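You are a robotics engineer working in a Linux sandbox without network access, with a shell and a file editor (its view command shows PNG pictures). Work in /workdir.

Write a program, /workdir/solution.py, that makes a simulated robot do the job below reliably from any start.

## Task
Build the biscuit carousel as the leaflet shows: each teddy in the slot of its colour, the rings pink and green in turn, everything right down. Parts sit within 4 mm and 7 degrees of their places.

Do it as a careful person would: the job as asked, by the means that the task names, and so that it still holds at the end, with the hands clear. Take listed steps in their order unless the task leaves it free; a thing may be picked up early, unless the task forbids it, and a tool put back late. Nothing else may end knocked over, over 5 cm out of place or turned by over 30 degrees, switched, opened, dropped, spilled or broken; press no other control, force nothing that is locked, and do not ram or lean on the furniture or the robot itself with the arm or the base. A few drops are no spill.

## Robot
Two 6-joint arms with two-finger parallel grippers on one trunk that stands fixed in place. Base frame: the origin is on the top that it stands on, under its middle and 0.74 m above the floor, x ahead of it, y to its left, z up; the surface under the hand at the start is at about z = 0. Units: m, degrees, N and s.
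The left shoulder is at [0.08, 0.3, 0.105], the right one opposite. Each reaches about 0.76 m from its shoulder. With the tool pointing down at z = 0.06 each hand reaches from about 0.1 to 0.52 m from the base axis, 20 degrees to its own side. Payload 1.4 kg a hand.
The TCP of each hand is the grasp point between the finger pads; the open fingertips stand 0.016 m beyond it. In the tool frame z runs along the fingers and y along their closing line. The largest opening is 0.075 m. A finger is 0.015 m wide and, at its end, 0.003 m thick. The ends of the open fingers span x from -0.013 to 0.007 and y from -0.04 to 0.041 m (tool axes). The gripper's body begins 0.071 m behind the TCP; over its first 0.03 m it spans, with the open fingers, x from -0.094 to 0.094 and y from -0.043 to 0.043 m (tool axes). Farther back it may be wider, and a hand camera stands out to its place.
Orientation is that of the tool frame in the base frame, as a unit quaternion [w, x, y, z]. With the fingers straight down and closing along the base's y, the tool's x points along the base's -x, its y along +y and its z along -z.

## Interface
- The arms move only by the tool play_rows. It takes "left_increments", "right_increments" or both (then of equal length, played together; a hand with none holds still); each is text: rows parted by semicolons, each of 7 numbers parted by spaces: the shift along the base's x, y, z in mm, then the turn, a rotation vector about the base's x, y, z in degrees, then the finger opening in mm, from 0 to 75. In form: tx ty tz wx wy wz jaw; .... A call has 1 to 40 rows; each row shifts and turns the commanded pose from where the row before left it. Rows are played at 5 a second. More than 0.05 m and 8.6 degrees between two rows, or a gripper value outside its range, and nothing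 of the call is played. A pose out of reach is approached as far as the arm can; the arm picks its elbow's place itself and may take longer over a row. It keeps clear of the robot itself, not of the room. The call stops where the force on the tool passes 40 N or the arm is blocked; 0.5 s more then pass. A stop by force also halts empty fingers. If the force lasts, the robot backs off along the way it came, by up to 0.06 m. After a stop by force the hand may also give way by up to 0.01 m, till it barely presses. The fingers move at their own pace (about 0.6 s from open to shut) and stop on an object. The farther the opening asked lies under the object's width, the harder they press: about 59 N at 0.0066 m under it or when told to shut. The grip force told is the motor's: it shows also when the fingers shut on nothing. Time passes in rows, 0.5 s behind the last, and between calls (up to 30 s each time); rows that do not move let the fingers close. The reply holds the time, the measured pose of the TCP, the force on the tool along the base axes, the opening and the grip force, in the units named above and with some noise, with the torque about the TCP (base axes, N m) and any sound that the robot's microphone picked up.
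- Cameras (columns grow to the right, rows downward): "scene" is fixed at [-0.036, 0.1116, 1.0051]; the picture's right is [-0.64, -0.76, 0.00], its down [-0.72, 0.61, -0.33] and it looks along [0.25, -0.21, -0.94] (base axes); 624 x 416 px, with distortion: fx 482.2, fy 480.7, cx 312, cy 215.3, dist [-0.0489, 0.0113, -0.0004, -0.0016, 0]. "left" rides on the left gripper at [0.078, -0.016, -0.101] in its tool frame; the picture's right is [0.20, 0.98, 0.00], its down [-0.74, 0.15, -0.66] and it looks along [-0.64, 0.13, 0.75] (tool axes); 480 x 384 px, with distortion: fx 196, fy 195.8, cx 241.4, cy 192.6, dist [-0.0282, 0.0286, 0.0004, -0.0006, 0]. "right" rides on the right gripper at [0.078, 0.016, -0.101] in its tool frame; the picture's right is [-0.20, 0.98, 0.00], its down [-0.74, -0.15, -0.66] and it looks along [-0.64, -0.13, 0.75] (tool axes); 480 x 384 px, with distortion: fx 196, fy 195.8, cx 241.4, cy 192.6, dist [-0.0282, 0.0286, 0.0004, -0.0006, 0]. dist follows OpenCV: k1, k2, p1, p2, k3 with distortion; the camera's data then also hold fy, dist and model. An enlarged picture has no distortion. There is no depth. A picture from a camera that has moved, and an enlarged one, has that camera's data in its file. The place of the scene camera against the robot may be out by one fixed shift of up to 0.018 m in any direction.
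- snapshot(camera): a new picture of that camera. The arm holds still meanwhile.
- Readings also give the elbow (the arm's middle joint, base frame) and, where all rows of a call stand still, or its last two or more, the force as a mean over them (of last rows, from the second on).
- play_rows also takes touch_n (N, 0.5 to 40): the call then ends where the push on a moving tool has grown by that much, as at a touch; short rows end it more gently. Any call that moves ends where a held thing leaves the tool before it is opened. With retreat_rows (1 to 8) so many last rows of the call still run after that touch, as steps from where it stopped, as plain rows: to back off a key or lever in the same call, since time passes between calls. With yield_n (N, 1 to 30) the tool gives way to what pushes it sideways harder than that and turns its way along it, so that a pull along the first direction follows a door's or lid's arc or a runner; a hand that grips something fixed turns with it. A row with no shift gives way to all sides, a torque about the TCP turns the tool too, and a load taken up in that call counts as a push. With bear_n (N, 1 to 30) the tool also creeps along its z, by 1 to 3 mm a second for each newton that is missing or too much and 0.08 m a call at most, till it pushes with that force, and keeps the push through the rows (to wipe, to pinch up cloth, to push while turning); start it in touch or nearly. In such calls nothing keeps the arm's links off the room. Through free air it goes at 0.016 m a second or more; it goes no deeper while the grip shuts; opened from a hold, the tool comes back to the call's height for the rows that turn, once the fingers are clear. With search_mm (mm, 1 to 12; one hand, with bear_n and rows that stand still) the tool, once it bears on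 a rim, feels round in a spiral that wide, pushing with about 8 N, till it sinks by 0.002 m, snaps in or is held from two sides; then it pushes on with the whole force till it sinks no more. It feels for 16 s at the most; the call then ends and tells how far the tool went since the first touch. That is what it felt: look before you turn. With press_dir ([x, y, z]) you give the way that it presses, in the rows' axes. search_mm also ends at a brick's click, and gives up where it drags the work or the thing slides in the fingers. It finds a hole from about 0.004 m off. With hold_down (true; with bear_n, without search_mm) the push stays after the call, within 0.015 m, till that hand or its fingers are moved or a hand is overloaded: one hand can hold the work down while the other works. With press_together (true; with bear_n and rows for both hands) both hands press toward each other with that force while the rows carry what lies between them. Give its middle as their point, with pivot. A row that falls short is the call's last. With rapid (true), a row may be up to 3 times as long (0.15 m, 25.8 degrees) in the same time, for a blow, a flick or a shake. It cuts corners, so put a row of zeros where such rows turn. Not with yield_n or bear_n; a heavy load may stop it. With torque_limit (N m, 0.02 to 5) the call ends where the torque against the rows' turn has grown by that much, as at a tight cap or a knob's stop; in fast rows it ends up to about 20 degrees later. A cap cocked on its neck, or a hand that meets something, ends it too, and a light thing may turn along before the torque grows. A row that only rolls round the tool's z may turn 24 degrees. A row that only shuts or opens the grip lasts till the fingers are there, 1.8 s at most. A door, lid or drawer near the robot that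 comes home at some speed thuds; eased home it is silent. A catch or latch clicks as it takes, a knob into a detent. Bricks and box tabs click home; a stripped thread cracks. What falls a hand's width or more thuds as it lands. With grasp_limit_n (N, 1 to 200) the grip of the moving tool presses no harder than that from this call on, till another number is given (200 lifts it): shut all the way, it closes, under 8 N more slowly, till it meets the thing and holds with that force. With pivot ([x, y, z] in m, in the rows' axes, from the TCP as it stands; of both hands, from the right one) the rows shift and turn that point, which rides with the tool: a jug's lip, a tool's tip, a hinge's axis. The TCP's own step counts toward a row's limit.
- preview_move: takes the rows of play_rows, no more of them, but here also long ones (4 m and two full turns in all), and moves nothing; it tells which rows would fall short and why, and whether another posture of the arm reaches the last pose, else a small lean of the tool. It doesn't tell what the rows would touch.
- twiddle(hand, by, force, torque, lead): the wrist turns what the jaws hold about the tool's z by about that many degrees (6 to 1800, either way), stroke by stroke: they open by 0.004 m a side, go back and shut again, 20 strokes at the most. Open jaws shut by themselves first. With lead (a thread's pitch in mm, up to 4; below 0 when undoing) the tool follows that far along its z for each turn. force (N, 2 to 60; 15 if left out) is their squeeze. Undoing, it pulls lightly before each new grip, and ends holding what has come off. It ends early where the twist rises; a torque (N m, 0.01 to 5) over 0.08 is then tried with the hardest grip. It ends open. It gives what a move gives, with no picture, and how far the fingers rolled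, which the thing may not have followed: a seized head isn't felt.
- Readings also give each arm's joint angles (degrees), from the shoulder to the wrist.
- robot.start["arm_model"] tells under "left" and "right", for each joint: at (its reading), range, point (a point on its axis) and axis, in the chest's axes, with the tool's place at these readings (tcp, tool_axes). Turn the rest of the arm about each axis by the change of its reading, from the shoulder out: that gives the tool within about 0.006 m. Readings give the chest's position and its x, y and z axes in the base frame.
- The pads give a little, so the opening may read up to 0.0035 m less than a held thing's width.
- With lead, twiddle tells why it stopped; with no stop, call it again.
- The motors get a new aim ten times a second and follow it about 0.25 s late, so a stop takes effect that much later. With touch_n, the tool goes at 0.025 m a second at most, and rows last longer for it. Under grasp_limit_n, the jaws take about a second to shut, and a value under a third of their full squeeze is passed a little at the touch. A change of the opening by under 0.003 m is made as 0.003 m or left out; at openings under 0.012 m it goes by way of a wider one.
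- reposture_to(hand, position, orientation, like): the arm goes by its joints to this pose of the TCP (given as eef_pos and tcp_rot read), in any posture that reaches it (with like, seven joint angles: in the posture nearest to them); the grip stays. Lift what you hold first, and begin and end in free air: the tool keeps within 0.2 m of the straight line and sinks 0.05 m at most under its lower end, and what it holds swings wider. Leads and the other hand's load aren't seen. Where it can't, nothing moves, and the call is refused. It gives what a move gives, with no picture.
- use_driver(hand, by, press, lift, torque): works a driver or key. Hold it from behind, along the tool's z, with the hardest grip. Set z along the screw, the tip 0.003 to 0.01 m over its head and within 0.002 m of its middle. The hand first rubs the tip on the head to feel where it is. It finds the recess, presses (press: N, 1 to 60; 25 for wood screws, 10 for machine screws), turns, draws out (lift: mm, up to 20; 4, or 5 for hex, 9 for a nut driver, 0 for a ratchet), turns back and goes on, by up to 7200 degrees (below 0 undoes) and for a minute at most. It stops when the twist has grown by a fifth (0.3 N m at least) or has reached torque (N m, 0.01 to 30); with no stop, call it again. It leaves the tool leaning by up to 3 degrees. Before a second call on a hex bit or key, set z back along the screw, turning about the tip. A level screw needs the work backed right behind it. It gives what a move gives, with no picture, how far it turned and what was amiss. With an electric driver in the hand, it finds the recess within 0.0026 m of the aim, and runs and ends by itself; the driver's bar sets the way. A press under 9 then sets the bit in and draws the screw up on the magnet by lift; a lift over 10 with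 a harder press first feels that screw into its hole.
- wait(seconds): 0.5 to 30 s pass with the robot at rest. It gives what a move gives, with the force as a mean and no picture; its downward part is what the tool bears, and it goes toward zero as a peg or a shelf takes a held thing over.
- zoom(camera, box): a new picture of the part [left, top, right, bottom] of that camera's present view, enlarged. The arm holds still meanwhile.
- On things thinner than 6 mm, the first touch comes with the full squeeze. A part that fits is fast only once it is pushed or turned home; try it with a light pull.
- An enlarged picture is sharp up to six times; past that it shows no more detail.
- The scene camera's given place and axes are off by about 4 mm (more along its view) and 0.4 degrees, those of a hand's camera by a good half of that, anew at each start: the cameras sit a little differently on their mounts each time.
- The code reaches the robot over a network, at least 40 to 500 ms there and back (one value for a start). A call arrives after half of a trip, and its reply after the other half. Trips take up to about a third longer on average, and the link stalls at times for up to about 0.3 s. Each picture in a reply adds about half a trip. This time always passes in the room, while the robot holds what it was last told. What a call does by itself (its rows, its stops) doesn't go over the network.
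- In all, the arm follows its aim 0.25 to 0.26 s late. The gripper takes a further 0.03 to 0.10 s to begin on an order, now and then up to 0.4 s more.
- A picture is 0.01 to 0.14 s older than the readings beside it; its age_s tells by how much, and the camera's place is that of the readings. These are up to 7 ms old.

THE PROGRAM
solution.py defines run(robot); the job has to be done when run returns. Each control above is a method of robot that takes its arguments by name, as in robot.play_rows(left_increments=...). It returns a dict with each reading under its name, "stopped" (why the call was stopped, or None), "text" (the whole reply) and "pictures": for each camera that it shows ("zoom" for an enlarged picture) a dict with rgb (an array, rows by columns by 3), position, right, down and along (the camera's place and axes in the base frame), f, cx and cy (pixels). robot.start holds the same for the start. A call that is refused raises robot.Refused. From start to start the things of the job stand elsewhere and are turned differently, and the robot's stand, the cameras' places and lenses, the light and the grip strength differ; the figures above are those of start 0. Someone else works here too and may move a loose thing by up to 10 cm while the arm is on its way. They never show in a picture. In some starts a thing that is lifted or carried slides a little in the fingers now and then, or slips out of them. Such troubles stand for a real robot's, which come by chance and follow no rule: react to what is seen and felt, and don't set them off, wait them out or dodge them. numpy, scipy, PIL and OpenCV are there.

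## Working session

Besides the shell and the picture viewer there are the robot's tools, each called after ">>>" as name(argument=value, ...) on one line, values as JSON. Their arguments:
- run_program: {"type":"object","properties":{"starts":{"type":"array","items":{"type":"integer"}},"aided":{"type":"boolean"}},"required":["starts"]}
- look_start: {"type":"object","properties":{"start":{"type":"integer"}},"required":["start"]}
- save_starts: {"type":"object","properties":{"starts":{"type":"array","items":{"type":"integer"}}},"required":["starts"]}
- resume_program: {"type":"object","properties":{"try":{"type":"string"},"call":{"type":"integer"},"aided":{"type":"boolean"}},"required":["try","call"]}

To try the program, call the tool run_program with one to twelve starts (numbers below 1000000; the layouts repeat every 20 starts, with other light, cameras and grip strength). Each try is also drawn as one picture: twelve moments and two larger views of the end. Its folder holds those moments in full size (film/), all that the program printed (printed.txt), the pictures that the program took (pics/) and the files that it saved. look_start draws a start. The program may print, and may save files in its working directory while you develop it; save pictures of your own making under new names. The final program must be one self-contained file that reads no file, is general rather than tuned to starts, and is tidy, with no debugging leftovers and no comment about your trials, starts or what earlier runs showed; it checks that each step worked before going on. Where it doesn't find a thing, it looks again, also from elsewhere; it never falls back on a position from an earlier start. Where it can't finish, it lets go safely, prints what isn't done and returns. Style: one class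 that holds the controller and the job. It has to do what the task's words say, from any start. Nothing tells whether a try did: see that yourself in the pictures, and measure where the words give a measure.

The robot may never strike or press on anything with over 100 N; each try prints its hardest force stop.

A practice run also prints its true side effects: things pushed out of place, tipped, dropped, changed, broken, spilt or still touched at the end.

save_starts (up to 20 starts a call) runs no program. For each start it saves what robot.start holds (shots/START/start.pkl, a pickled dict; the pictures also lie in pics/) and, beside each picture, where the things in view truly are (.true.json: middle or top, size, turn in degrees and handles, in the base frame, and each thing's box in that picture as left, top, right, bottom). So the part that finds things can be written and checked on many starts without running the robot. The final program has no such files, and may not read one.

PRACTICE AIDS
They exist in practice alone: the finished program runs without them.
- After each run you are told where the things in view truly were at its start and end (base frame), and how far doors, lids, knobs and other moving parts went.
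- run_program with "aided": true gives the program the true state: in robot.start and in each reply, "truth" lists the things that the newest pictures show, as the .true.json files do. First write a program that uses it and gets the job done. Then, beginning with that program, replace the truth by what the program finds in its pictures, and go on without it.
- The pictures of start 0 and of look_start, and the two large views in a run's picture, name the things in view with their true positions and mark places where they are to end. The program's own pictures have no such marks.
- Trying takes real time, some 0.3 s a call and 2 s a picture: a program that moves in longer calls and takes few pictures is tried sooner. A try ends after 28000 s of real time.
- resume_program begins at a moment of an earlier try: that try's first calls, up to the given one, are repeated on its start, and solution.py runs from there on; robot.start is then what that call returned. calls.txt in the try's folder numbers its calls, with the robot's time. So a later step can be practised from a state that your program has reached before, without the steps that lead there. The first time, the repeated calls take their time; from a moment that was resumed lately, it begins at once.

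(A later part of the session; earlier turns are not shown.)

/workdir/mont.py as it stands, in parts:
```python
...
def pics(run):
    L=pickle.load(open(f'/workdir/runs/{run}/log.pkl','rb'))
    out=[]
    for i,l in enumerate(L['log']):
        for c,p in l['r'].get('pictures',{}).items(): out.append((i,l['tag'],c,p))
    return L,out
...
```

```bash
cd /workdir && cat lib.py kin.py mont.py meas.py
```

```text
import numpy as np, pickle, time
from scipy.spatial.transform import Rotation as Rot
np.set_printoptions(precision=4,suppress=True,linewidth=170)
def rotm(ax,a):
    K=np.array([[0,-ax[2],ax[1]],[ax[2],0,-ax[0]],[-ax[1],ax[0],0]])
    return np.eye(3)+np.sin(a)*K+(1-np.cos(a))*K@K
def quat2R(q): return Rot.from_quat([q[1],q[2],q[3],q[0]]).as_matrix()
def R2quat(R):
    q=Rot.from_matrix(R).as_quat(); return [q[3],q[0],q[1],q[2]]
X,Y,Z=np.eye(3)
SIDE={'left':1,'right':-1}
LO=np.radians([-148,-88,2,-88,2,-118]); HI=np.radians([173,118,175,88,178,118])
def model(h):
    s=SIDE[h]; y=0.3*s; z=0.105
    P=np.array([[0.06,y,z-0.041],[0.08,y,z],[0.08,y,z+0.264],[0.02,y,z+0.509],[0.02,y,z+0.583],[0.02,y,z+0.583]])
    A=np.array([[0,0,-s],[0,1,0],[0,1,0],[0,1,0],[-s,0,0],[0,1,0]],float)
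    t=np.array([0.064,y-s*0.1663,z+0.583]); R=np.array([[1,0,0],[0,0,-s],[0,s,0]],float)
    return P,A,t,R
MOD={h:model(h) for h in SIDE}
def fk(h,q,full=False):
    P,A,t0,R0=MOD[h]; R=np.eye(3); t=np.zeros(3); ps=[];ax=[]
    for p,a,qi in zip(P,A,q):
        ps.append(R@p+t); ax.append(R@a)
        Ri=rotm(a,qi); t=R@(p-Ri@p)+t; R=R@Ri
    if full: return R@t0+t,R@R0,np.array(ps),np.array(ax)
    return R@t0+t,R@R0
def ik(h,p,R):
    s=SIDE[h]
    W=p-0.044*R[:,0]-0.1663*R[:,2]-np.array([0.06,0.3*s,0.105])
    ph=np.arctan2(W[1],W[0]); Rz=rotm(Z,-ph); W=Rz@W; Rl=Rz@R
    z=Rl[:,2]; q5=np.arccos(np.clip(-s*z[1],-1,1)); psi=np.arctan2(z[0],z[2])%(2*np.pi)
    d=np.array([np.sin(psi),0,np.cos(psi)]); e=np.array([np.cos(psi),0,-np.sin(psi)])
    a6=-s*z
    q6=np.arctan2(np.cross(a6,e)@Rl[:,0],e@Rl[:,0])
    J=W-0.074*d-np.array([0.02,0,0]); D=np.hypot(J[0],J[2]); l1=0.264; l2=np.hypot(0.06,0.245); b=np.arctan2(-0.06,0.245)
    c=(D*D-l1*l1-l2*l2)/(2*l1*l2)
    if abs(c)>1: return None
    el=np.arccos(c); q3=el-b
    q2=np.arctan2(J[0],J[2])-np.arctan2(l2*np.sin(el),l1+l2*np.cos(el))
    return np.array([-s*ph,q2,q3,psi-q2-q3,q5,q6])
def margin(h,p,R):
    q=ik(h,p,R)
    if q is None: return -99
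    return np.degrees(min((q-LO).min(),(HI-q).min(),q[2]-np.radians(14)))
def tool(az,tilt,roll=0):
    """fingers tilted by tilt from straight down toward azimuth az; closing line level"""
    R0=np.diag([-1.,1,-1])
    return rotm(Z,np.radians(az))@rotm(Y,-np.radians(tilt))@R0@rotm(Z,np.radians(roll))
def q6(r,h): return np.radians(np.array(r[h+'_joint angles'])[[0,1,3,4,5,6]])
class Dev:
    def __init__(s,robot):
        s.r=robot; s.last=robot.start; s.log=[]
        s.cmd={h:(np.array(s.last[h+'_eef_pos']),quat2R(s.last[h+'_tcp_rot'])) for h in SIDE}
        s.jaw={h:75. for h in SIDE}
    def pose(s,h): return np.array(s.last[h+'_eef_pos']),quat2R(s.last[h+'_tcp_rot'])
    def call(s,name,tag='',**kw):
        t=time.time(); r=getattr(s.r,name)(**kw)
        if 'left_eef_pos' in r: s.last=r
        s.log.append(dict(name=name,tag=tag,kw=kw,r=r,cmd=dict(s.cmd),dt=time.time()-t))
        return r
    def rows(s,h,p,R,step=0.03,rot=7,jaw=None,n=None):
        p0,R0=s.cmd[h]; d=np.array(p)-p0; w=np.degrees(Rot.from_matrix(R@R0.T).as_rotvec())
        if n is None: n=int(max(1,np.ceil(np.linalg.norm(d)/step),np.ceil(np.linalg.norm(w)/rot)))
        if jaw is not None: s.jaw[h]=jaw
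        s.cmd[h]=(np.array(p,float),R)
        return ['%.2f %.2f %.2f %.3f %.3f %.3f %.1f'%(*(d*1000/n),*(w/n),s.jaw[h])]*n
    def move(s,h,p,R,step=0.03,rot=7,jaw=None,still=0,tag='',**kw):
        rows=s.rows(h,p,R,step,rot,jaw)+['0 0 0 0 0 0 %.1f'%s.jaw[h]]*still
        for i in range(0,len(rows),40):
            r=s.call('play_rows',tag,**{h+'_increments':';'.join(rows[i:i+40])},**kw)
        return r
    def show(s,h,tag=''):
        p,R=s.pose(h); pc,Rc=s.cmd[h]; r=s.last
        print(tag,h[0],'t%.1f'%r['time_s'],'p',p*1000,'e',(p-pc)*1000,'w',np.degrees(Rot.from_matrix(R@Rc.T).as_rotvec()).round(2),'F',r[h+'_force'],'j',r[h+'_gripper_width'],r[h+'_grasp_force'],r['stopped'])
    def snap(s,c,tag=''): return s.call('snapshot',tag,camera=c)
    def zoom(s,c,box,tag=''): return s.call('zoom',tag,camera=c,box=[int(round(b)) for b in box])
    def save(s): pickle.dump(dict(start=s.r.start,log=s.log),open('log.pkl','wb'))
CAM={'left':np.array([0.078,-0.016,-0.101]),'right':np.array([0.078,0.016,-0.101])}
def project(pic,P):
    P=np.atleast_2d(P)-pic['position']; x=P@pic['right']; y=P@pic['down']; z=P@pic['along']
    x=x/z;y=y/z
    if 'dist' in pic:
        k1,k2,p1,p2,k3=pic['dist']; r2=x*x+y*y; g=1+k1*r2+k2*r2*r2+k3*r2**3
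        x,y=x*g+2*p1*x*y+p2*(r2+2*x*x),y*g+p1*(r2+2*y*y)+2*p2*x*y
    return np.c_[x*pic['f']+pic['cx'],y*pic.get('fy',pic['f'])+pic['cy']]
def az(h,p): return np.degrees(np.arctan2(p[1]-0.3*SIDE[h],p[0]-0.06))
def zoom_at(d,c,pic,P,k,tag=''):
    u,v=project(pic,P)[0]; H,W=pic['rgb'].shape[:2]; w=W/k/2;hh=H/k/2
    u=np.clip(u,w,W-w); v=np.clip(v,hh,H-hh)
    return d.zoom(c,[u-w,v-hh,u+w,v+hh],tag)
if __name__=='__main__':
    for k in (0,3):
        d=pickle.load(open(f'shots/{k}/start.pkl','rb'))
        for h in SIDE:
            q=q6(d,h); p,R=fk(h,q); print(p-d[h+'_eef_pos'],np.degrees(Rot.from_matrix(R@quat2R(d[h+'_tcp_rot']).T).as_rotvec()),np.degrees(ik(h,p,R)-q))
    for tilt in (0,15,30,45,60,75):
        print('tilt',tilt,end=': ')
        for z in (0.01,0.06,0.12,0.16,0.2,0.25):
            ok=[r for r in np.arange(0.05,0.8,0.005) if margin('left',np.array([0.06+r,0.3,z]),tool(0,tilt))>3]
            print('z%.2f'%z,'%.2f-%.2f'%(ok[0],ok[-1]) if ok else '   --    ',end='  ')
        print()
def cur_pic(d,h):
    s=d.r.start; pic=dict(s['pictures'][h]); tp,tR=d.pose(h); dR=tR@quat2R(s[h+'_tcp_rot']).T
    pic.update(position=tp+dR@(pic['position']-s[h+'_eef_pos']),**{k:dR@pic[k] for k in('right','down','along')}); return pic
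import numpy as np, pickle
from scipy.spatial.transform import Rotation as Rot
def rotm(ax,a):
    K=np.array([[0,-ax[2],ax[1]],[ax[2],0,-ax[0]],[-ax[1],ax[0],0]])
    return np.eye(3)+np.sin(a)*K+(1-np.cos(a))*K@K
def zero_model(m):
    idx=[0,1,3,4,5,6]
    P=np.array(m['point'])[idx]; A=np.array(m['axis'])[idx]; A=A/np.linalg.norm(A,axis=1)[:,None]
    at=np.radians(np.array(m['at'])[idx])
    R=np.eye(3); t=np.zeros(3); Po=[];Ao=[]
    for p,a,q in zip(P,A,at):
        Po.append(R@p+t); Ao.append(R@a)
        Ri=rotm(a,-q); t=R@(p-Ri@p)+t; R=R@Ri
    return np.array(Po),np.array(Ao),R@np.array(m['tcp'])+t,R@np.array(m['tool_axes']).T
if __name__=='__main__':
    np.set_printoptions(precision=4,suppress=True,linewidth=150)
    for s in (0,3,8):
      d=pickle.load(open(f'shots/{s}/start.pkl','rb'))
      for h in ('left','right'):
        P,A,t,R=zero_model(d['arm_model'][h])
        print(s,h,d['arm_model'][h]['at']);print(np.hstack([P,A]));print(t);print(R)
import sys,pickle,numpy as np,cv2
from PIL import Image
def pics(run):
    L=pickle.load(open(f'/workdir/runs/{run}/log.pkl','rb'))
    out=[]
    for i,l in enumerate(L['log']):
        for c,p in l['r'].get('pictures',{}).items(): out.append((i,l['tag'],c,p))
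    return L,out
def montage(ims,cols,name,labels=None,scale=1):
    H=max(i.shape[0] for i in ims);W=max(i.shape[1] for i in ims)
    rows=(len(ims)+cols-1)//cols; M=np.zeros((rows*H,cols*W,3),np.uint8)
    for k,im in enumerate(ims):
        im=np.ascontiguousarray(im if im.ndim==3 else np.dstack([im]*3)).astype(np.uint8).copy()
        if labels: cv2.putText(im,str(labels[k]),(4,16),0,0.55,(0,255,255),2)
        M[k//cols*H:k//cols*H+im.shape[0],k%cols*W:k%cols*W+im.shape[1]]=im
    if scale!=1: M=cv2.resize(M,None,fx=scale,fy=scale,interpolation=cv2.INTER_AREA if scale<1 else cv2.INTER_CUBIC)
    Image.fromarray(M).save('/workdir/v/'+name+'.png')
if __name__=='__main__':
    L,P=pics(sys.argv[1]); sel=eval(sys.argv[2]); cols=int(sys.argv[3])
    sel=[k for k in sel if k<len(P)]
    montage([P[k][3]['rgb'] for k in sel],cols,sys.argv[4] if len(sys.argv)>4 else 'm',['%d %s %s'%(k,P[k][1],P[k][2]) for k in sel],float(sys.argv[5]) if len(sys.argv)>5 else 1)
from lib import *
from mont import *
import cv2
def rect(pic,o,u,v,half,res=0.00025,grid=0.01,hv=None):
    hv=hv or half
    a=np.arange(-half,half,res); b=np.arange(-hv,hv,res); A,B=np.meshgrid(a,-b)
    P=np.array(o)+A.reshape(-1,1)*u+B.reshape(-1,1)*v
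    uv=project(pic,P).reshape(len(b),len(a),2).astype(np.float32)
    im=cv2.remap(pic['rgb'],uv[...,0],uv[...,1],cv2.INTER_CUBIC)
    if grid:
        ov=im.copy()
        for g in np.arange(-int(half/grid),int(half/grid)+1):
            k=int(round((g*grid+half)/res)); cv2.line(ov,(k,0),(k,len(b)),(0,255,255) if g%5 else (0,0,255),1)
        for g in np.arange(-int(hv/grid),int(hv/grid)+1):
            k=int(round((g*grid+hv)/res)); cv2.line(ov,(0,k),(len(a),k),(0,255,255) if g%5 else (0,0,255),1)
        im=cv2.addWeighted(im,0.75,ov,0.25,0)
    return im
def rays(pic,uv):
    uv=np.atleast_2d(np.array(uv,float)); K=np.array([[pic['f'],0,pic['cx']],[0,pic.get('fy',pic['f']),pic['cy']],[0,0,1]])
    xy=cv2.undistortPoints(uv[:,None],K,np.array(pic.get('dist',np.zeros(5)),float))[:,0]
    d=xy[:,:1]*pic['right']+xy[:,1:]*pic['down']+pic['along']; return d/np.linalg.norm(d,axis=1)[:,None]
def onz(pic,uv,z):
    d=rays(pic,uv); return pic['position']+d*((z-pic['position'][2])/d[:,2])[:,None]
```

```bash
cd /workdir && cat vis.py
```

```text
from lib import *
import cv2
def T_(R=np.eye(3),p=(0,0,0)):
    T=np.eye(4); T[:3,:3]=R; T[:3,3]=p; return T
def inv(T): return T_(T[:3,:3].T,-T[:3,:3].T@T[:3,3])
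def app(T,P): return P@T[:3,:3].T+T[:3,3]
def exp6(x): return T_(Rot.from_rotvec(x[3:]).as_matrix(),x[:3])
def log6(T): return np.r_[T[:3,3],Rot.from_matrix(T[:3,:3]).as_rotvec()]
def camT(pic):
    R=np.c_[pic['right'],pic['down'],pic['along']]; u,_,v=np.linalg.svd(R); return T_(u@v,pic['position'])
def pix(pic,Pc):
    z=np.maximum(Pc[...,2],1e-3); x=Pc[...,0]/z;y=Pc[...,1]/z
    if 'dist' in pic:
        k1,k2,p1,p2,k3=pic['dist']; r2=x*x+y*y; g=1+k1*r2+k2*r2*r2+k3*r2**3
        x,y=x*g+2*p1*x*y+p2*(r2+2*x*x),y*g+p1*(r2+2*y*y)+2*p2*x*y
    return np.stack([x*pic['f']+pic['cx'],y*pic.get('fy',pic['f'])+pic['cy']],-1)
def ramp(x,lo,hi): return np.clip((x-lo)/(hi-lo),0,1)
def classes(pic):
    if 'cls' in pic: return pic['cls']
    im=cv2.GaussianBlur(pic['rgb'].astype(np.float32),(0,0),0.7); l=np.log(im+6)
    a=l[...,0]-l[...,1]-0.04; b=l[...,2]-l[...,1]+0.04
    c={}
    c['pink']=np.minimum(ramp(a+1.3*b,0.1,0.5),ramp(a-b,0.0,0.12))
    c['purple']=np.minimum(ramp(b,0.06,0.3),ramp(b-a,-0.05,0.08))
    c['green']=ramp(-a,0.04,0.3)
    c['yellow']=np.minimum(ramp(-b,0.15,0.6),ramp(-b-2.6*a,-0.05,0.25))
    c['white']=1-ramp(np.hypot(a,b),0.15,0.45)
    c['tan']=np.minimum(ramp(-b,0.12,0.4),ramp(a,0.05,0.2))
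    pic['cls']=c; pic['blur']=im; return c
def samp(img,uv,border=0):
    uv=uv.astype(np.float32); sh=uv.shape[:-1]; uv=uv.reshape(-1,sh[-1],2)
    o=cv2.remap(img,uv[...,0],uv[...,1],cv2.INTER_LINEAR,borderValue=border); return o.reshape(sh+img.shape[2:])
def circ(r,n,z=0,c=(0,0)):
    a=np.arange(n)*2*np.pi/n; u=np.c_[np.cos(a),np.sin(a),0*a]; return u*r+[c[0],c[1],z],u
COLS=['purple','yellow','pink','green']
def base_model(eye,g):
    out=[]
    for k,c in enumerate(COLS):
        R=rotm(Z,k*np.pi/2)
        P,N=circ(g['dotr'],12,g['top'],(g['dot'],0)); out.append((P@R.T,np.cross(Z,N)@R.T,N@R.T,c,0))
        s=np.linspace(-1,1,7)
        for sg in (-1,1):
            P=np.c_[0*s+g['slot']+sg*g['ow'],s*0.012,0*s+g['top']]; out.append((P@R.T,np.tile(Y,(7,1))@R.T,np.tile(X,(7,1))@R.T,c,0.0018))
            t=s[::3]; P=np.c_[g['slot']+t*0.003,0*t+sg*g['ol'],0*t+g['top']]; out.append((P@R.T,np.tile(X,(3,1))@R.T,np.tile(Y,(3,1))@R.T,c,0.0018))
    return out
def measure(pic,Tco,model,reach):
    """returns object points, image normals, measured offsets along them"""
    cl=classes(pic); res=[]
    for P,T,N,c,wd in model:
        Pc=app(Tco,P); uv=pix(pic,Pc); t=pix(pic,app(Tco,P+1e-4*T))-uv; no=(pix(pic,app(Tco,P+1e-4*N))-uv)*1e4
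        n=np.c_[t[:,1],-t[:,0]]; n/=np.linalg.norm(n,axis=1)[:,None]+1e-12; sc=(n*no).sum(1); n*=np.sign(sc)[:,None]
        s=np.arange(-reach-5,reach+5.01,0.5); pr=samp(cl[c],uv[:,None]+s[:,None]*n[:,None])
        if wd:
            w=np.clip(np.median(abs(sc))*wd*0.5,1.0,2.5); k=np.arange(-10,11)*0.5; ker=(1-(k/w)**2)*np.exp(-k*k/2/w/w); ker-=ker.mean()
        else:
            k=np.arange(-10,11)*0.5; ker=-k*np.exp(-k*k/2/1.2**2)
        ker/=ker[ker>0].sum()
        r=np.lib.stride_tricks.sliding_window_view(pr,21,axis=1)@ker; s=s[10:-10]
        j=np.argmax((r*(1-0.3*(s/reach)**2))[:,1:-1],1)+1; i=np.arange(len(j)); a,b,c_=r[i,j-1],r[i,j],r[i,j+1]
        off=s[j]+0.5*np.clip(0.5*(a-c_)/np.minimum(a-2*b+c_,-1e-6),-1,1)
        H,W=pic['rgb'].shape[:2]; ok=(b>0.15)&(uv[:,0]>3)&(uv[:,0]<W-4)&(uv[:,1]>3)&(uv[:,1]<H-4)
        res.append((P[ok],n[ok],(uv*n).sum(1)[ok]+off[ok]))
    return [np.concatenate(x) for x in zip(*res)]
def fit(pic,Tco,modelf,reaches=(12,8,5,3,2),prior=(0.02,0.1)):
    T0=Tco
    for reach in reaches:
        P,n,m=measure(pic,Tco,modelf(inv(Tco)[:3,3]),reach)
        if len(P)<10: return Tco,0,9
        for it in range(4):
            f=lambda T:(pix(pic,app(T,P))*n).sum(1)
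            e=m-f(Tco); J=np.stack([(f(Tco@exp6(np.eye(6)[k]*1e-5))-f(Tco))*1e5 for k in range(6)],1)
            s=reach/(2+it); w=1/(1+(e/s)**2)**2/max(0.3,s/2)**2; Wp=np.diag(np.repeat(1/np.array(prior)**2,3))
            Tco=Tco@exp6(np.linalg.solve(J.T@(J*w[:,None])+Wp,J.T@(w*e)-Wp@log6(inv(T0)@Tco)))
    e=m-f(Tco); ok=abs(e)<1
    return Tco,ok.sum(),e[ok].std()
G=dict(top=0.03,dot=0.0741,dotr=0.0051,slot=0.058,ow=0.0086,ol=0.0176)
def coarse_base(pic,Tco):
    cl=classes(pic); g=np.arange(-0.04,0.0401,0.002); best=(0,)
    m=base_model(None,G); cb={c:cv2.GaussianBlur(cl[c],(0,0),1.5) for c in COLS}
    D=np.stack(np.meshgrid(g,g,[0.]),-1).reshape(-1,1,3)
    for yaw in np.radians(np.arange(-9,9.1,3)):
      for sc in (0.94,0.97,1,1.03,1.06):
        R=rotm(Z,yaw)*sc; S=0
        for k,c in enumerate(COLS):
            P=np.concatenate([x[0] for x in m if x[3]==c and x[4]]+[np.tile(rotm(Z,k*np.pi/2)@[G['dot'],0,G['top']],(6,1))]); P[:,2]=0
            ctr=rotm(Z,k*np.pi/2)@[G['slot'],0,0]
            S=S+np.sqrt(np.maximum(samp(cb[c],pix(pic,app(Tco,P@R.T+D+[0,0,G['top']]))).mean(1)-samp(cb[c],pix(pic,app(Tco,ctr@R.T+D+[0,0,G['top']]))).mean(1),0))
        j=S.argmax()
        if S[j]>best[0]: best=(S[j],yaw,D[j,0],sc)
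    T=Tco@T_(rotm(Z,best[1]),best[2]); T[:3,3]=(T[:3,3]+T[:3,2]*G['top'])/best[3]-T[:3,2]*G['top']
    return T,best[0]
def draw(pic,Tco,P,im=None,col=(0,255,255)):
    im=pic['rgb'].copy() if im is None else im
    for u in pix(pic,app(Tco,P)):
        if abs(u).max()<2000: cv2.circle(im,(int(u[0]*16),int(u[1]*16)),8,col,-1,cv2.LINE_AA,4)
    return im
```

View /workdir/start0/pics/000_scene.png

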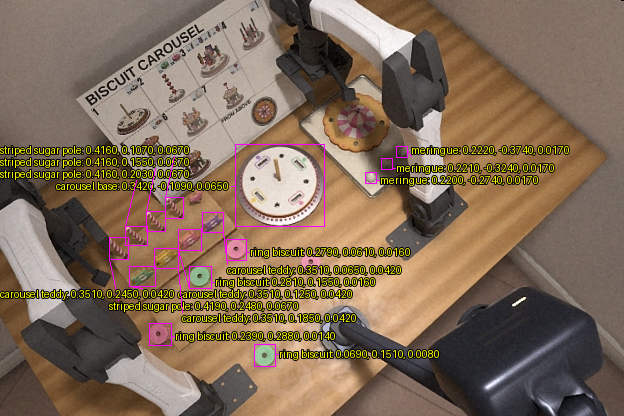

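```bash
cd /workdir && python3 mont.py 007_start4 "[28,29,30,31,34,36,37,38,39,40,3,5]" 3 m && cat solution.py && ls runs runs/007_start4 && python3 - <<'E'
import json,glob
for f in sorted(glob.glob('shots/4/pics/*.true.json'))[:1]:
    print(open(f).read()[:3000])
E
```

```text
import sys; sys.path.insert(0,'/workdir')
from lib import *
def run(robot):
    d=Dev(robot)
    try: go(d)
    finally: d.save()
def go(d):
    B=np.array([0.364,-0.054,0.03]); sc=d.r.start['pictures']['scene']
    for h in SIDE:
        p,R=d.cmd[h]
        d.move(h,p+[-0.005,0,0.045],tool(0,15))
        d.move(h,[0.25,p[1],0.2],tool(0,20))
    d.move('right',[0.2,-0.42,0.2],tool(-40,20))
    h='left'
    for roll in (0,90):
        d.move(h,[0.3,0.05,0.3],tool(-50,60))
        d.move(h,[0.27,-0.1,0.35],tool(-65,90,roll))
        p,R=d.pose(h)
        zoom_at(d,'scene',sc,p-0.08*R[:,2],2.5,'grip%d'%roll)
        if roll==0:
            d.move(h,*d.cmd[h],jaw=20,still=3);zoom_at(d,'scene',sc,p-0.08*R[:,2],2.5,'grip%d'%roll); d.jaw[h]=75
    d.move(h,[0.3,0.05,0.3],tool(-50,60))
    for h in SIDE:
        s=SIDE[h]
        d.move(h,[0.2,0.15*s,0.12],tool(-47*s,5))
        for j in (75,50,25,0):
            d.move(h,*d.cmd[h],jaw=j,still=3); d.show(h)
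            d.zoom(h,[120,96,360,288],'fing%d'%j)
        d.move(h,[0.2,0.15*s,0.2],tool(-47*s,20),jaw=75)
        a=az(h,B); u=np.array([np.cos(np.radians(a)),np.sin(np.radians(a)),0])
        p=B-0.08*u+[0,0,0.14]; R=tool(a,20); d.move(h,p,R); q=ik(h,p,R)
        if h=='left':
          for dq in [0.3,0.6,0.9,1.2,0.9,0.6,0.3,0.1,-0.1,-0.3,-0.5,-0.2,0.1,0.4,0.6,0.8,1.0]:
            d.move(h,*fk(h,q+np.radians([dq,0,0,0,0,0]))); zoom_at(d,h,cur_pic(d,h),B,2,'j1')
        d.move(h,[0.2,0.42*s,0.2],tool(40*s,20))
    h='left'
    for p,tl in (([0.35,0.19,0.10],35),([0.35,0.115,0.085],50)):
        d.move(h,[0.3,0.2,0.15],tool(0,35)); d.move(h,p,tool(0,tl)); pic=cur_pic(d,h)
        zoom_at(d,h,pic,[0.401,p[1],0.05],3,'teddy')
        zoom_at(d,h,pic,[0.466,0.205,0.12],6,'pole')
        zoom_at(d,h,pic,[0.331,0.205,0.016],3,'ring')
    d.move(h,[0.35,0.115,0.12],tool(0,35))
    d.move(h,[0.44,0.085,0.10],tool(0,30)); zoom_at(d,h,cur_pic(d,h),[0.466,0.105,0.05],4,'heart');  zoom_at(d,h,cur_pic(d,h),[0.466,0.157,0.12],6,'pole')
    d.move(h,[0.40,0.06,0.10],tool(0,30));d.move(h,[0.42,0.05,0.07],tool(15,45)); zoom_at(d,h,cur_pic(d,h),[0.466,0.105,0.05],4,'heart')
    d.move(h,[0.38,0.07,0.16],tool(0,35)); d.move(h,[0.2,0.42,0.2],tool(40,20))
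    h='right'
    d.move(h,[0.25,-0.29,0.1],tool(0,20)); zoom_at(d,h,cur_pic(d,h),[0.27,-0.267,0.017],5,'mer')
    d.move(h,[0.24,-0.267,0.045],tool(0,50)); zoom_at(d,h,cur_pic(d,h),[0.27,-0.267,0.017],6,'mer')
    d.move(h,[0.33,-0.29,0.06],tool(0,50)); zoom_at(d,h,cur_pic(d,h),[0.39,-0.285,0.02],2.5,'roof')
    d.move(h,[0.36,-0.29,0.1],tool(0,10)); zoom_at(d,h,cur_pic(d,h),[0.39,-0.285,0.02],2.5,'roof')
    d.move(h,[0.2,-0.42,0.2],tool(-40,20))
    zoom_at(d,'scene',sc,[0.39,-0.285,0.02],5,'roof')
    zoom_at(d,'scene',sc,[0.45,0.15,0.04],6,'rack')
runs:
002_start1
003_start0
004_start0
005_start5
006_start12
006_start4
007_start4

runs/007_start4:
calls.txt
film
film.png
log.pkl
pics
printed.txt
solution.py
{"time_s": 0.0, "things": [{"name": "carousel base", "centre": [0.364, -0.054, 0.065], "size": [0.2, 0.2, 0.131], "yaw": -89.0, "tilt": 0, "foot_top_z": [0.0, 0.131]}, {"name": "carousel teddy", "centre": [0.401, 0.175, 0.042], "size": [0.05, 0.01, 0.064], "yaw": -90.0, "tilt": 0, "foot_top_z": [0.01, 0.074], "box": [65, 93, 144, 130]}, {"name": "striped sugar pole", "centre": [0.466, 0.301, 0.067], "size": [0.009, 0.009, 0.118], "yaw": -90.0, "tilt": 0, "foot_top_z": [0.008, 0.126], "box": [227, 174, 238, 247]}, {"name": "meringue", "centre": [0.267, -0.217, 0.017], "size": [0.024, 0.024, 0.026], "yaw": -87.0, "tilt": 0, "foot_top_z": [0.004, 0.03]}, {"name": "carousel teddy", "centre": [0.401, 0.295, 0.042], "size": [0.05, 0.01, 0.064], "yaw": -90.0, "tilt": 0, "foot_top_z": [0.01, 0.074], "box": [216, 121, 264, 157]}, {"name": "striped sugar pole", "centre": [0.466, 0.253, 0.067], "size": [0.009, 0.009, 0.118], "yaw": -90.0, "tilt": 0, "foot_top_z": [0.008, 0.126], "box": [173, 167, 200, 240]}, {"name": "meringue", "centre": [0.27, -0.267, 0.017], "size": [0.024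, 0.024, 0.026], "yaw": -87.0, "tilt": 0, "foot_top_z": [0.004, 0.03]}, {"name": "carousel teddy", "centre": [0.401, 0.115, 0.042], "size": [0.05, 0.01, 0.064], "yaw": -90.0, "tilt": 0, "foot_top_z": [0.01, 0.074], "box": [-13, 72, 77, 114]}, {"name": "striped sugar pole", "centre": [0.466, 0.205, 0.067], "size": [0.009, 0.009, 0.118], "yaw": -90.0, "tilt": 0, "foot_top_z": [0.008, 0.126], "box": [129, 160, 161, 198]}, {"name": "meringue", "centre": [0.272, -0.317, 0.017], "size": [0.024, 0.024, 0.026], "yaw": -87.0, "tilt": 0, "foot_top_z": [0.004, 0.03]}, {"name": "carousel teddy", "centre": [0.401, 0.235, 0.042], "size": [0.05, 0.01, 0.064], "yaw": -90.0, "tilt": 0, "foot_top_z": [0.01, 0.074], "box": [147, 108, 206, 144]}, {"name": "striped sugar pole", "centre": [0.466, 0.157, 0.067], "size": [0.009, 0.009, 0.118], "yaw": -90.0, "tilt": 0, "foot_top_z": [0.008, 0.126], "box": [42, 152, 119, 225]}, {"name": "meringue", "centre": [0.275, -0.367, 0.017], "size": [0.024, 0.024, 0.026], "yaw": -87.0, "tilt": 0, "foot_top_z": [0.004, 0.03]}, {"name": "ring biscuit", "centre": [0.315, 0.315, 0.016], "size": [0.043, 0.043, 0.016], "yaw": 150.0, "tilt": 0, "foot_top_z": [0.008, 0.024], "box": [259, -2, 314, 62]}, {"name": "ring biscuit", "centre": [0.331, 0.205, 0.016], "size": [0.043, 0.043, 0.016], "yaw": -90.0, "tilt": 0, "foot_top_z": [0.008, 0.024], "box": [115, -4, 178, 51]}, {"name": "ring biscuit", "centre": [0.331, 0.123, 0.016], "size": [0.043, 0.043, 0.016], "yaw": -90.0, "tilt": 0, "foot_top_z": [0.008, 0.024], "box": [-17, -21, 68, 20]}]}
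```

View /workdir/v/m.png

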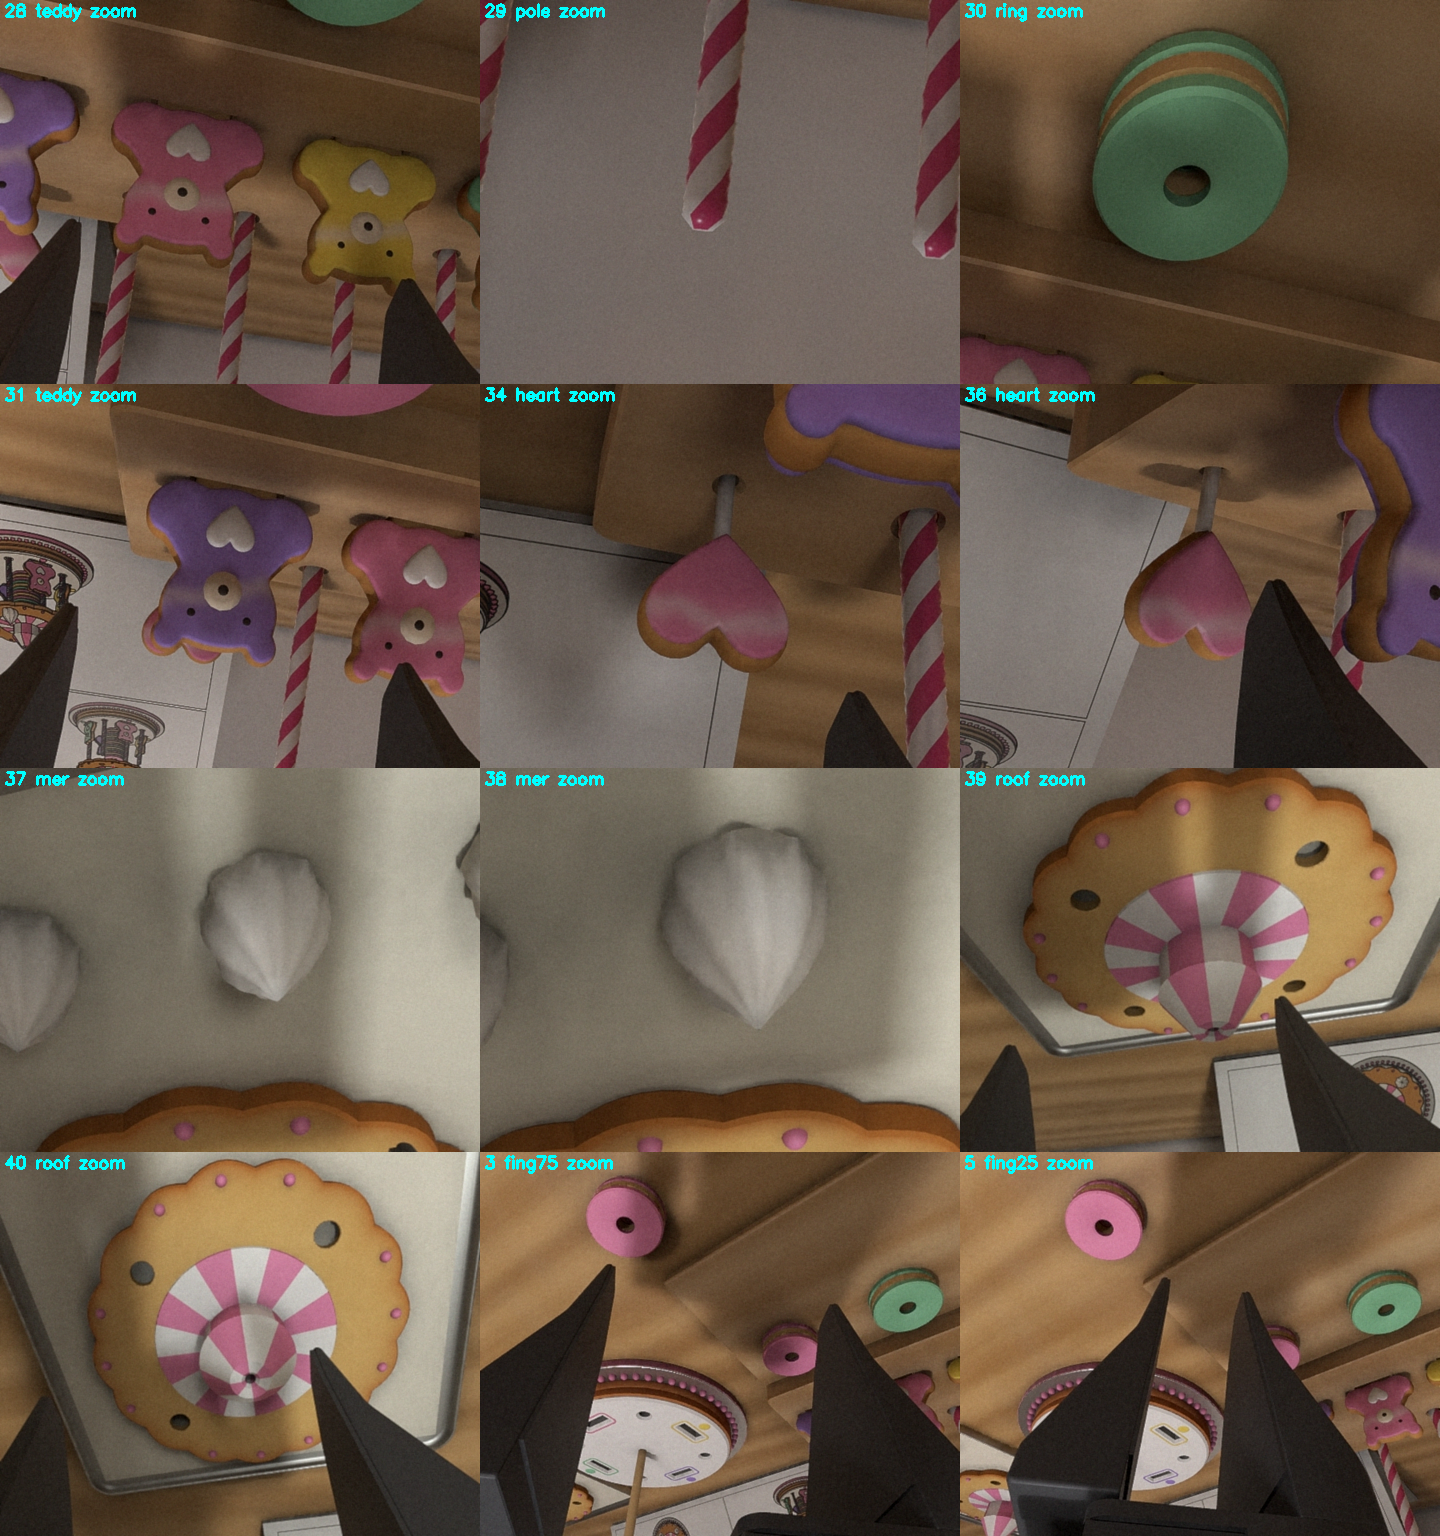

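```bash
cd /workdir && cat an3.py an6.py && python3 - <<'E'
from mont import *
L,P=pics('006_start4')
print(len(P)); p=P[5][3]; print({k:v for k,v in p.items() if k!='rgb'})
print({k:v for k,v in L['start']['pictures']['left'].items() if k!='rgb'})
for l in L['log'][4:7]: print(l['name'],{k:v for k,v in l['r'].items() if k not in('pictures','truth')})
E
python3 mont.py 006_start4 "[0,9,20,33,45,60]" 3 m
```

```text
from vis import *
from scipy.optimize import least_squares
import sys
def camtool(o,h):
    return inv(o['tool'])@o['Tr']
for name in ('006_start4','006_start12'):
  A=pickle.load(open(f'cal_{name}.pkl','rb'))
  for h in SIDE:
    O=[o for o in A if o['h']==h]
    C=np.mean([log6(camtool(o,h)) for o in O],0); C=exp6(C)
    prev=None
    for o in O:
        Tt=o['Tr']@inv(C); o['qp']=ik(h,Tt[:3,3],Tt[:3,:3]); o['qc']=ik(h,*o['cmd'])
        Tt=o['Tt']@inv(C); o['qt']=ik(h,Tt[:3,3],Tt[:3,:3])
    good=[o for o in O if o['n']>75]
    def res(x,mode):
        r=[]
        for o in good:
            q=o['qp']+x[:6]
            if mode>=1:
                _,_,ps,ax=fk(h,o['qp'],True); p,R=fk(h,o['qp']); cm=p-0.044*R[:,0]-0.11*R[:,2]
                tq=np.cross(cm-ps,-Z); tq=(tq*ax).sum(1); q=q+x[18:24]*tq
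            if mode>=2: q=q+x[24:30]*np.clip((o['qc']-o['qp'])/0.005,-1,1)
            p,R=fk(h,q); T=exp6(x[12:18])@T_(R,p)@C@exp6(x[6:12])@inv(C)
            E=log6(inv(T)@o['Tt']@inv(C)); r.append(np.r_[E[:3]*1000,np.degrees(E[3:])*3])
        return np.r_[np.ravel(r),x[:6]/0.05,x[6:9]/0.002,x[9:12]/0.005,x[12:15]/0.002,x[15:17]/0.001,x[17]/0.01,x[18:24]/0.2,x[24:30]/0.02]
    for mode in (0,1,2):
        s=least_squares(res,np.zeros(30),args=(mode,)); x=s.x; r=s.fun[:-30].reshape(-1,6)
        print(name,h,mode,len(good),'rms mm',r[:,:3].std(0).round(2),'deg',(r[:,3:].std(0)/3).round(2))
        if mode==2: print('   dq',np.degrees(x[:6]).round(2),'cam',(x[6:9]*1e3).round(1),np.degrees(x[9:12]).round(2),'base',(x[12:15]*1e3).round(1),'\n   sag',np.degrees(x[18:24]).round(1),'play',np.degrees(x[24:]).round(2))
from vis import *
from mont import *
from meas import rect
from scipy.optimize import least_squares
A=pickle.load(open('cal_006_start4.pkl','rb')); CAL={}
def true_cam(h,Tr,qc,x,C):
    Tt=Tr@inv(C); q=ik(h,Tt[:3,3],Tt[:3,:3]); p,R,ps,ax=fk(h,q,True); cm=p-0.044*R[:,0]-0.11*R[:,2]
    tq=(np.cross(cm-ps,-Z)*ax).sum(1); qq=q+x[:6]+(x[12:18]+np.radians([0,2,1,2,1.5,0]))*tq; qq[0]-=0.003*np.clip((qc[0]-q[0])/0.004,-1,1)
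    p,R=fk(h,qq); return T_(R,p)@C@exp6(x[6:12])
for h in SIDE:
    O=[o for o in A if o['h']==h and o['n']>75]
    C=exp6(np.mean([log6(inv(o['tool'])@o['Tr']) for o in O],0)); print(h,log6(C))
    def res(x):
        r=[log6(inv(true_cam(h,o['Tr'],ik(h,*o['cmd']),x,C)@T_(p=[0,0,0.2]))@exp6([0,0,0,0,0,x[18]])@o['Tt']@T_(p=[0,0,0.2]))*np.repeat([1000,170],3) for o in O]
        return np.r_[np.ravel(r),x[:6]/0.03,x[6:9]/0.002,x[9:12]/0.005,x[12:18]/0.02,x[18]/1e-4]
    s=least_squares(res,np.zeros(19)); CAL[h]=(s.x,C); print(s.fun[:-19].std())
L,P=pics('007_start4')
def cp(k,h):
    i,tag,c,pic=P[k]; T=true_cam(h,camT(pic),ik(h,*L['log'][i]['cmd'][h]),*CAL[h]); p=dict(pic); p.update(position=T[:3,3],right=T[:3,0],down=T[:3,1],along=T[:3,2]); return p
def face(k,h,c,half,hv,res,n=None):
    p=cp(k,h); a=(p['position']-c)*[1,1,0] if n is None else n; a=a/np.linalg.norm(a)
    print(k,'elev',np.degrees(np.arctan2(p['position'][2]-c[2],np.linalg.norm((p['position']-c)[:2]))).round(1))
    return (255*(rect(p,c,np.cross(Z,a),Z,half,res,hv=hv)/255.)**0.65).astype(np.uint8)
if __name__=='__main__':
  montage([face(31,'left',np.array([0.396,0.115,0.05]),0.03,0.03,0.0001,-X),face(34,'left',np.array([0.462,0.105,0.05]),0.03,0.03,0.0001,-X),face(38,'right',np.array([0.27,-0.267,0.02]),0.03,0.03,0.0001),
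   face(39,'right',np.array([0.395,-0.285,0.04]),0.03,0.03,0.0001),face(29,'left',np.array([0.466,0.205,0.11]),0.03,0.03,0.0001),face(30,'left',np.array([0.331,0.205,0.02]),0.03,0.03,0.0001)],3,'m')
72
{'position': array([ 0.2296, -0.0272,  0.2396]), 'right': array([-0.1127,  0.9703, -0.2136]), 'down': array([0.2797, 0.2373, 0.9304]), 'along': array([ 0.9535,  0.0451, -0.2981]), 'f': 331.4, 'cx': 231.7, 'cy': 326.6, 'age_s': 0.027}
{'position': array([0.3186, 0.2796, 0.2278]), 'right': array([-0.2037,  0.979 , -0.0073]), 'down': array([0.7432, 0.1596, 0.6498]), 'along': array([ 0.6373,  0.1269, -0.7602]), 'f': 196.0, 'cx': 241.4, 'cy': 192.6, 'fy': 195.8, 'dist': array([-0.0282,  0.0286,  0.0004, -0.0006,  0.    ]), 'model': 'radial', 'age_s': 0.051}
play_rows {'stopped': None, 'text': "time_s: 8.1\nleft_eef_pos: [0.2564, 0.2952, 0.2014]\nleft_tcp_rot: [0.175, 0.003, 0.985, -0.003]\nleft_force: [1.4, -0.6, 0.4]\nleft_moment: [-0.03, -0.02, -0.02]\nleft_gripper_width: 0.0749\nleft_grasp_force: 0.1\nleft_joint angles: [1.2, -22.2, 0.0, 104.5, 77.5, 90.0, 0.9]\nleft_elbow: [-0.0201, 0.3021, 0.3489]\nright_eef_pos: [0.1975, -0.4196, 0.1992]\nright_tcp_rot: [0.158, 0.337, 0.926, -0.057]\nright_force: [-0.2, 0.3, -1.7]\nright_moment: [0.0, 0.0, -0.03]\nright_gripper_width: 0.0749\nright_grasp_force: 0.1\nright_joint angles: [-41.1, -24.5, 0.0, 106.1, 79.1, 89.7, -1.0]\nright_elbow: [-0.0071, -0.2411, 0.3449]\nright joints allow a turn about the tool's z of: [130.0, -130.0]\nchest position: [0.0001, 0.0001, 0.1052]\nchest axes: [[1.0, 0.0, 0.0], [0.0, 1.0, 0.0], [0.0, 0.0, 1.0]]", 'time_s': 8.1, 'left_eef_pos': [0.2564, 0.2952, 0.2014], 'left_tcp_rot': [0.175, 0.003, 0.985, -0.003], 'left_force': [1.4, -0.6, 0.4], 'left_moment': [-0.03, -0.02, -0.02], 'left_gripper_width': 0.0749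, 'left_grasp_force': 0.1, 'left_joint angles': [1.2, -22.2, 0.0, 104.5, 77.5, 90.0, 0.9], 'left_elbow': [-0.0201, 0.3021, 0.3489], 'right_eef_pos': [0.1975, -0.4196, 0.1992], 'right_tcp_rot': [0.158, 0.337, 0.926, -0.057], 'right_force': [-0.2, 0.3, -1.7], 'right_moment': [0.0, 0.0, -0.03], 'right_gripper_width': 0.0749, 'right_grasp_force': 0.1, 'right_joint angles': [-41.1, -24.5, 0.0, 106.1, 79.1, 89.7, -1.0], 'right_elbow': [-0.0071, -0.2411, 0.3449], "right joints allow a turn about the tool's z of": [130.0, -130.0], 'chest position': [0.0001, 0.0001, 0.1052], 'chest axes': [[1.0, 0.0, 0.0], [0.0, 1.0, 0.0], [0.0, 0.0, 1.0]]}
play_rows {'stopped': None, 'text': "time_s: 10.9\nleft_eef_pos: [0.3891, -0.0546, 0.2222]\nleft_tcp_rot: [0.269, 0.365, 0.883, -0.12]\nleft_force: [-3.2, 4.2, -3.5]\nleft_moment: [-0.05, -0.02, 0.02]\nleft_gripper_width: 0.0749\nleft_grasp_force: 0.0\nleft_joint angles: [47.0, 32.7, 0.0, 43.0, 70.1, 90.2, 2.0]\nleft_elbow: [0.171, 0.181, 0.327]\nright_eef_pos: [0.1974, -0.4199, 0.1993]\nright_tcp_rot: [0.157, 0.338, 0.926, -0.058]\nright_force: [-0.1, 1.0, -1.1]\nright_moment: [-0.01, 0.01, -0.03]\nright_gripper_width: 0.0749\nright_grasp_force: 0.0\nright_joint angles: [-41.2, -24.5, 0.0, 106.0, 79.1, 89.7, -1.0]\nright_elbow: [-0.0071, -0.2411, 0.3449]\nleft joints allow a turn about the tool's z of: [120.0, -120.0]\nchest position: [0.0001, 0.0001, 0.1052]\nchest axes: [[1.0, 0.0, 0.0], [0.0, 1.0, 0.0], [0.0, 0.0, 1.0]]", 'time_s': 10.9, 'left_eef_pos': [0.3891, -0.0546, 0.2222], 'left_tcp_rot': [0.269, 0.365, 0.883, -0.12], 'left_force': [-3.2, 4.2, -3.5], 'left_moment': [-0.05, -0.02, 0.02], 'left_gripper_width': 0.0749, 'left_grasp_force': 0.0, 'left_joint angles': [47.0, 32.7, 0.0, 43.0, 70.1, 90.2, 2.0], 'left_elbow': [0.171, 0.181, 0.327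], 'right_eef_pos': [0.1974, -0.4199, 0.1993], 'right_tcp_rot': [0.157, 0.338, 0.926, -0.058], 'right_force': [-0.1, 1.0, -1.1], 'right_moment': [-0.01, 0.01, -0.03], 'right_gripper_width': 0.0749, 'right_grasp_force': 0.0, 'right_joint angles': [-41.2, -24.5, 0.0, 106.0, 79.1, 89.7, -1.0], 'right_elbow': [-0.0071, -0.2411, 0.3449], "left joints allow a turn about the tool's z of": [120.0, -120.0], 'chest position': [0.0001, 0.0001, 0.1052], 'chest axes': [[1.0, 0.0, 0.0], [0.0, 1.0, 0.0], [0.0, 0.0, 1.0]]}
zoom {'stopped': None, 'text': '1.69 times; it has an f, cx and cy of its own', '1.69 times; it has an f, cx and cy of its own': ''}
```

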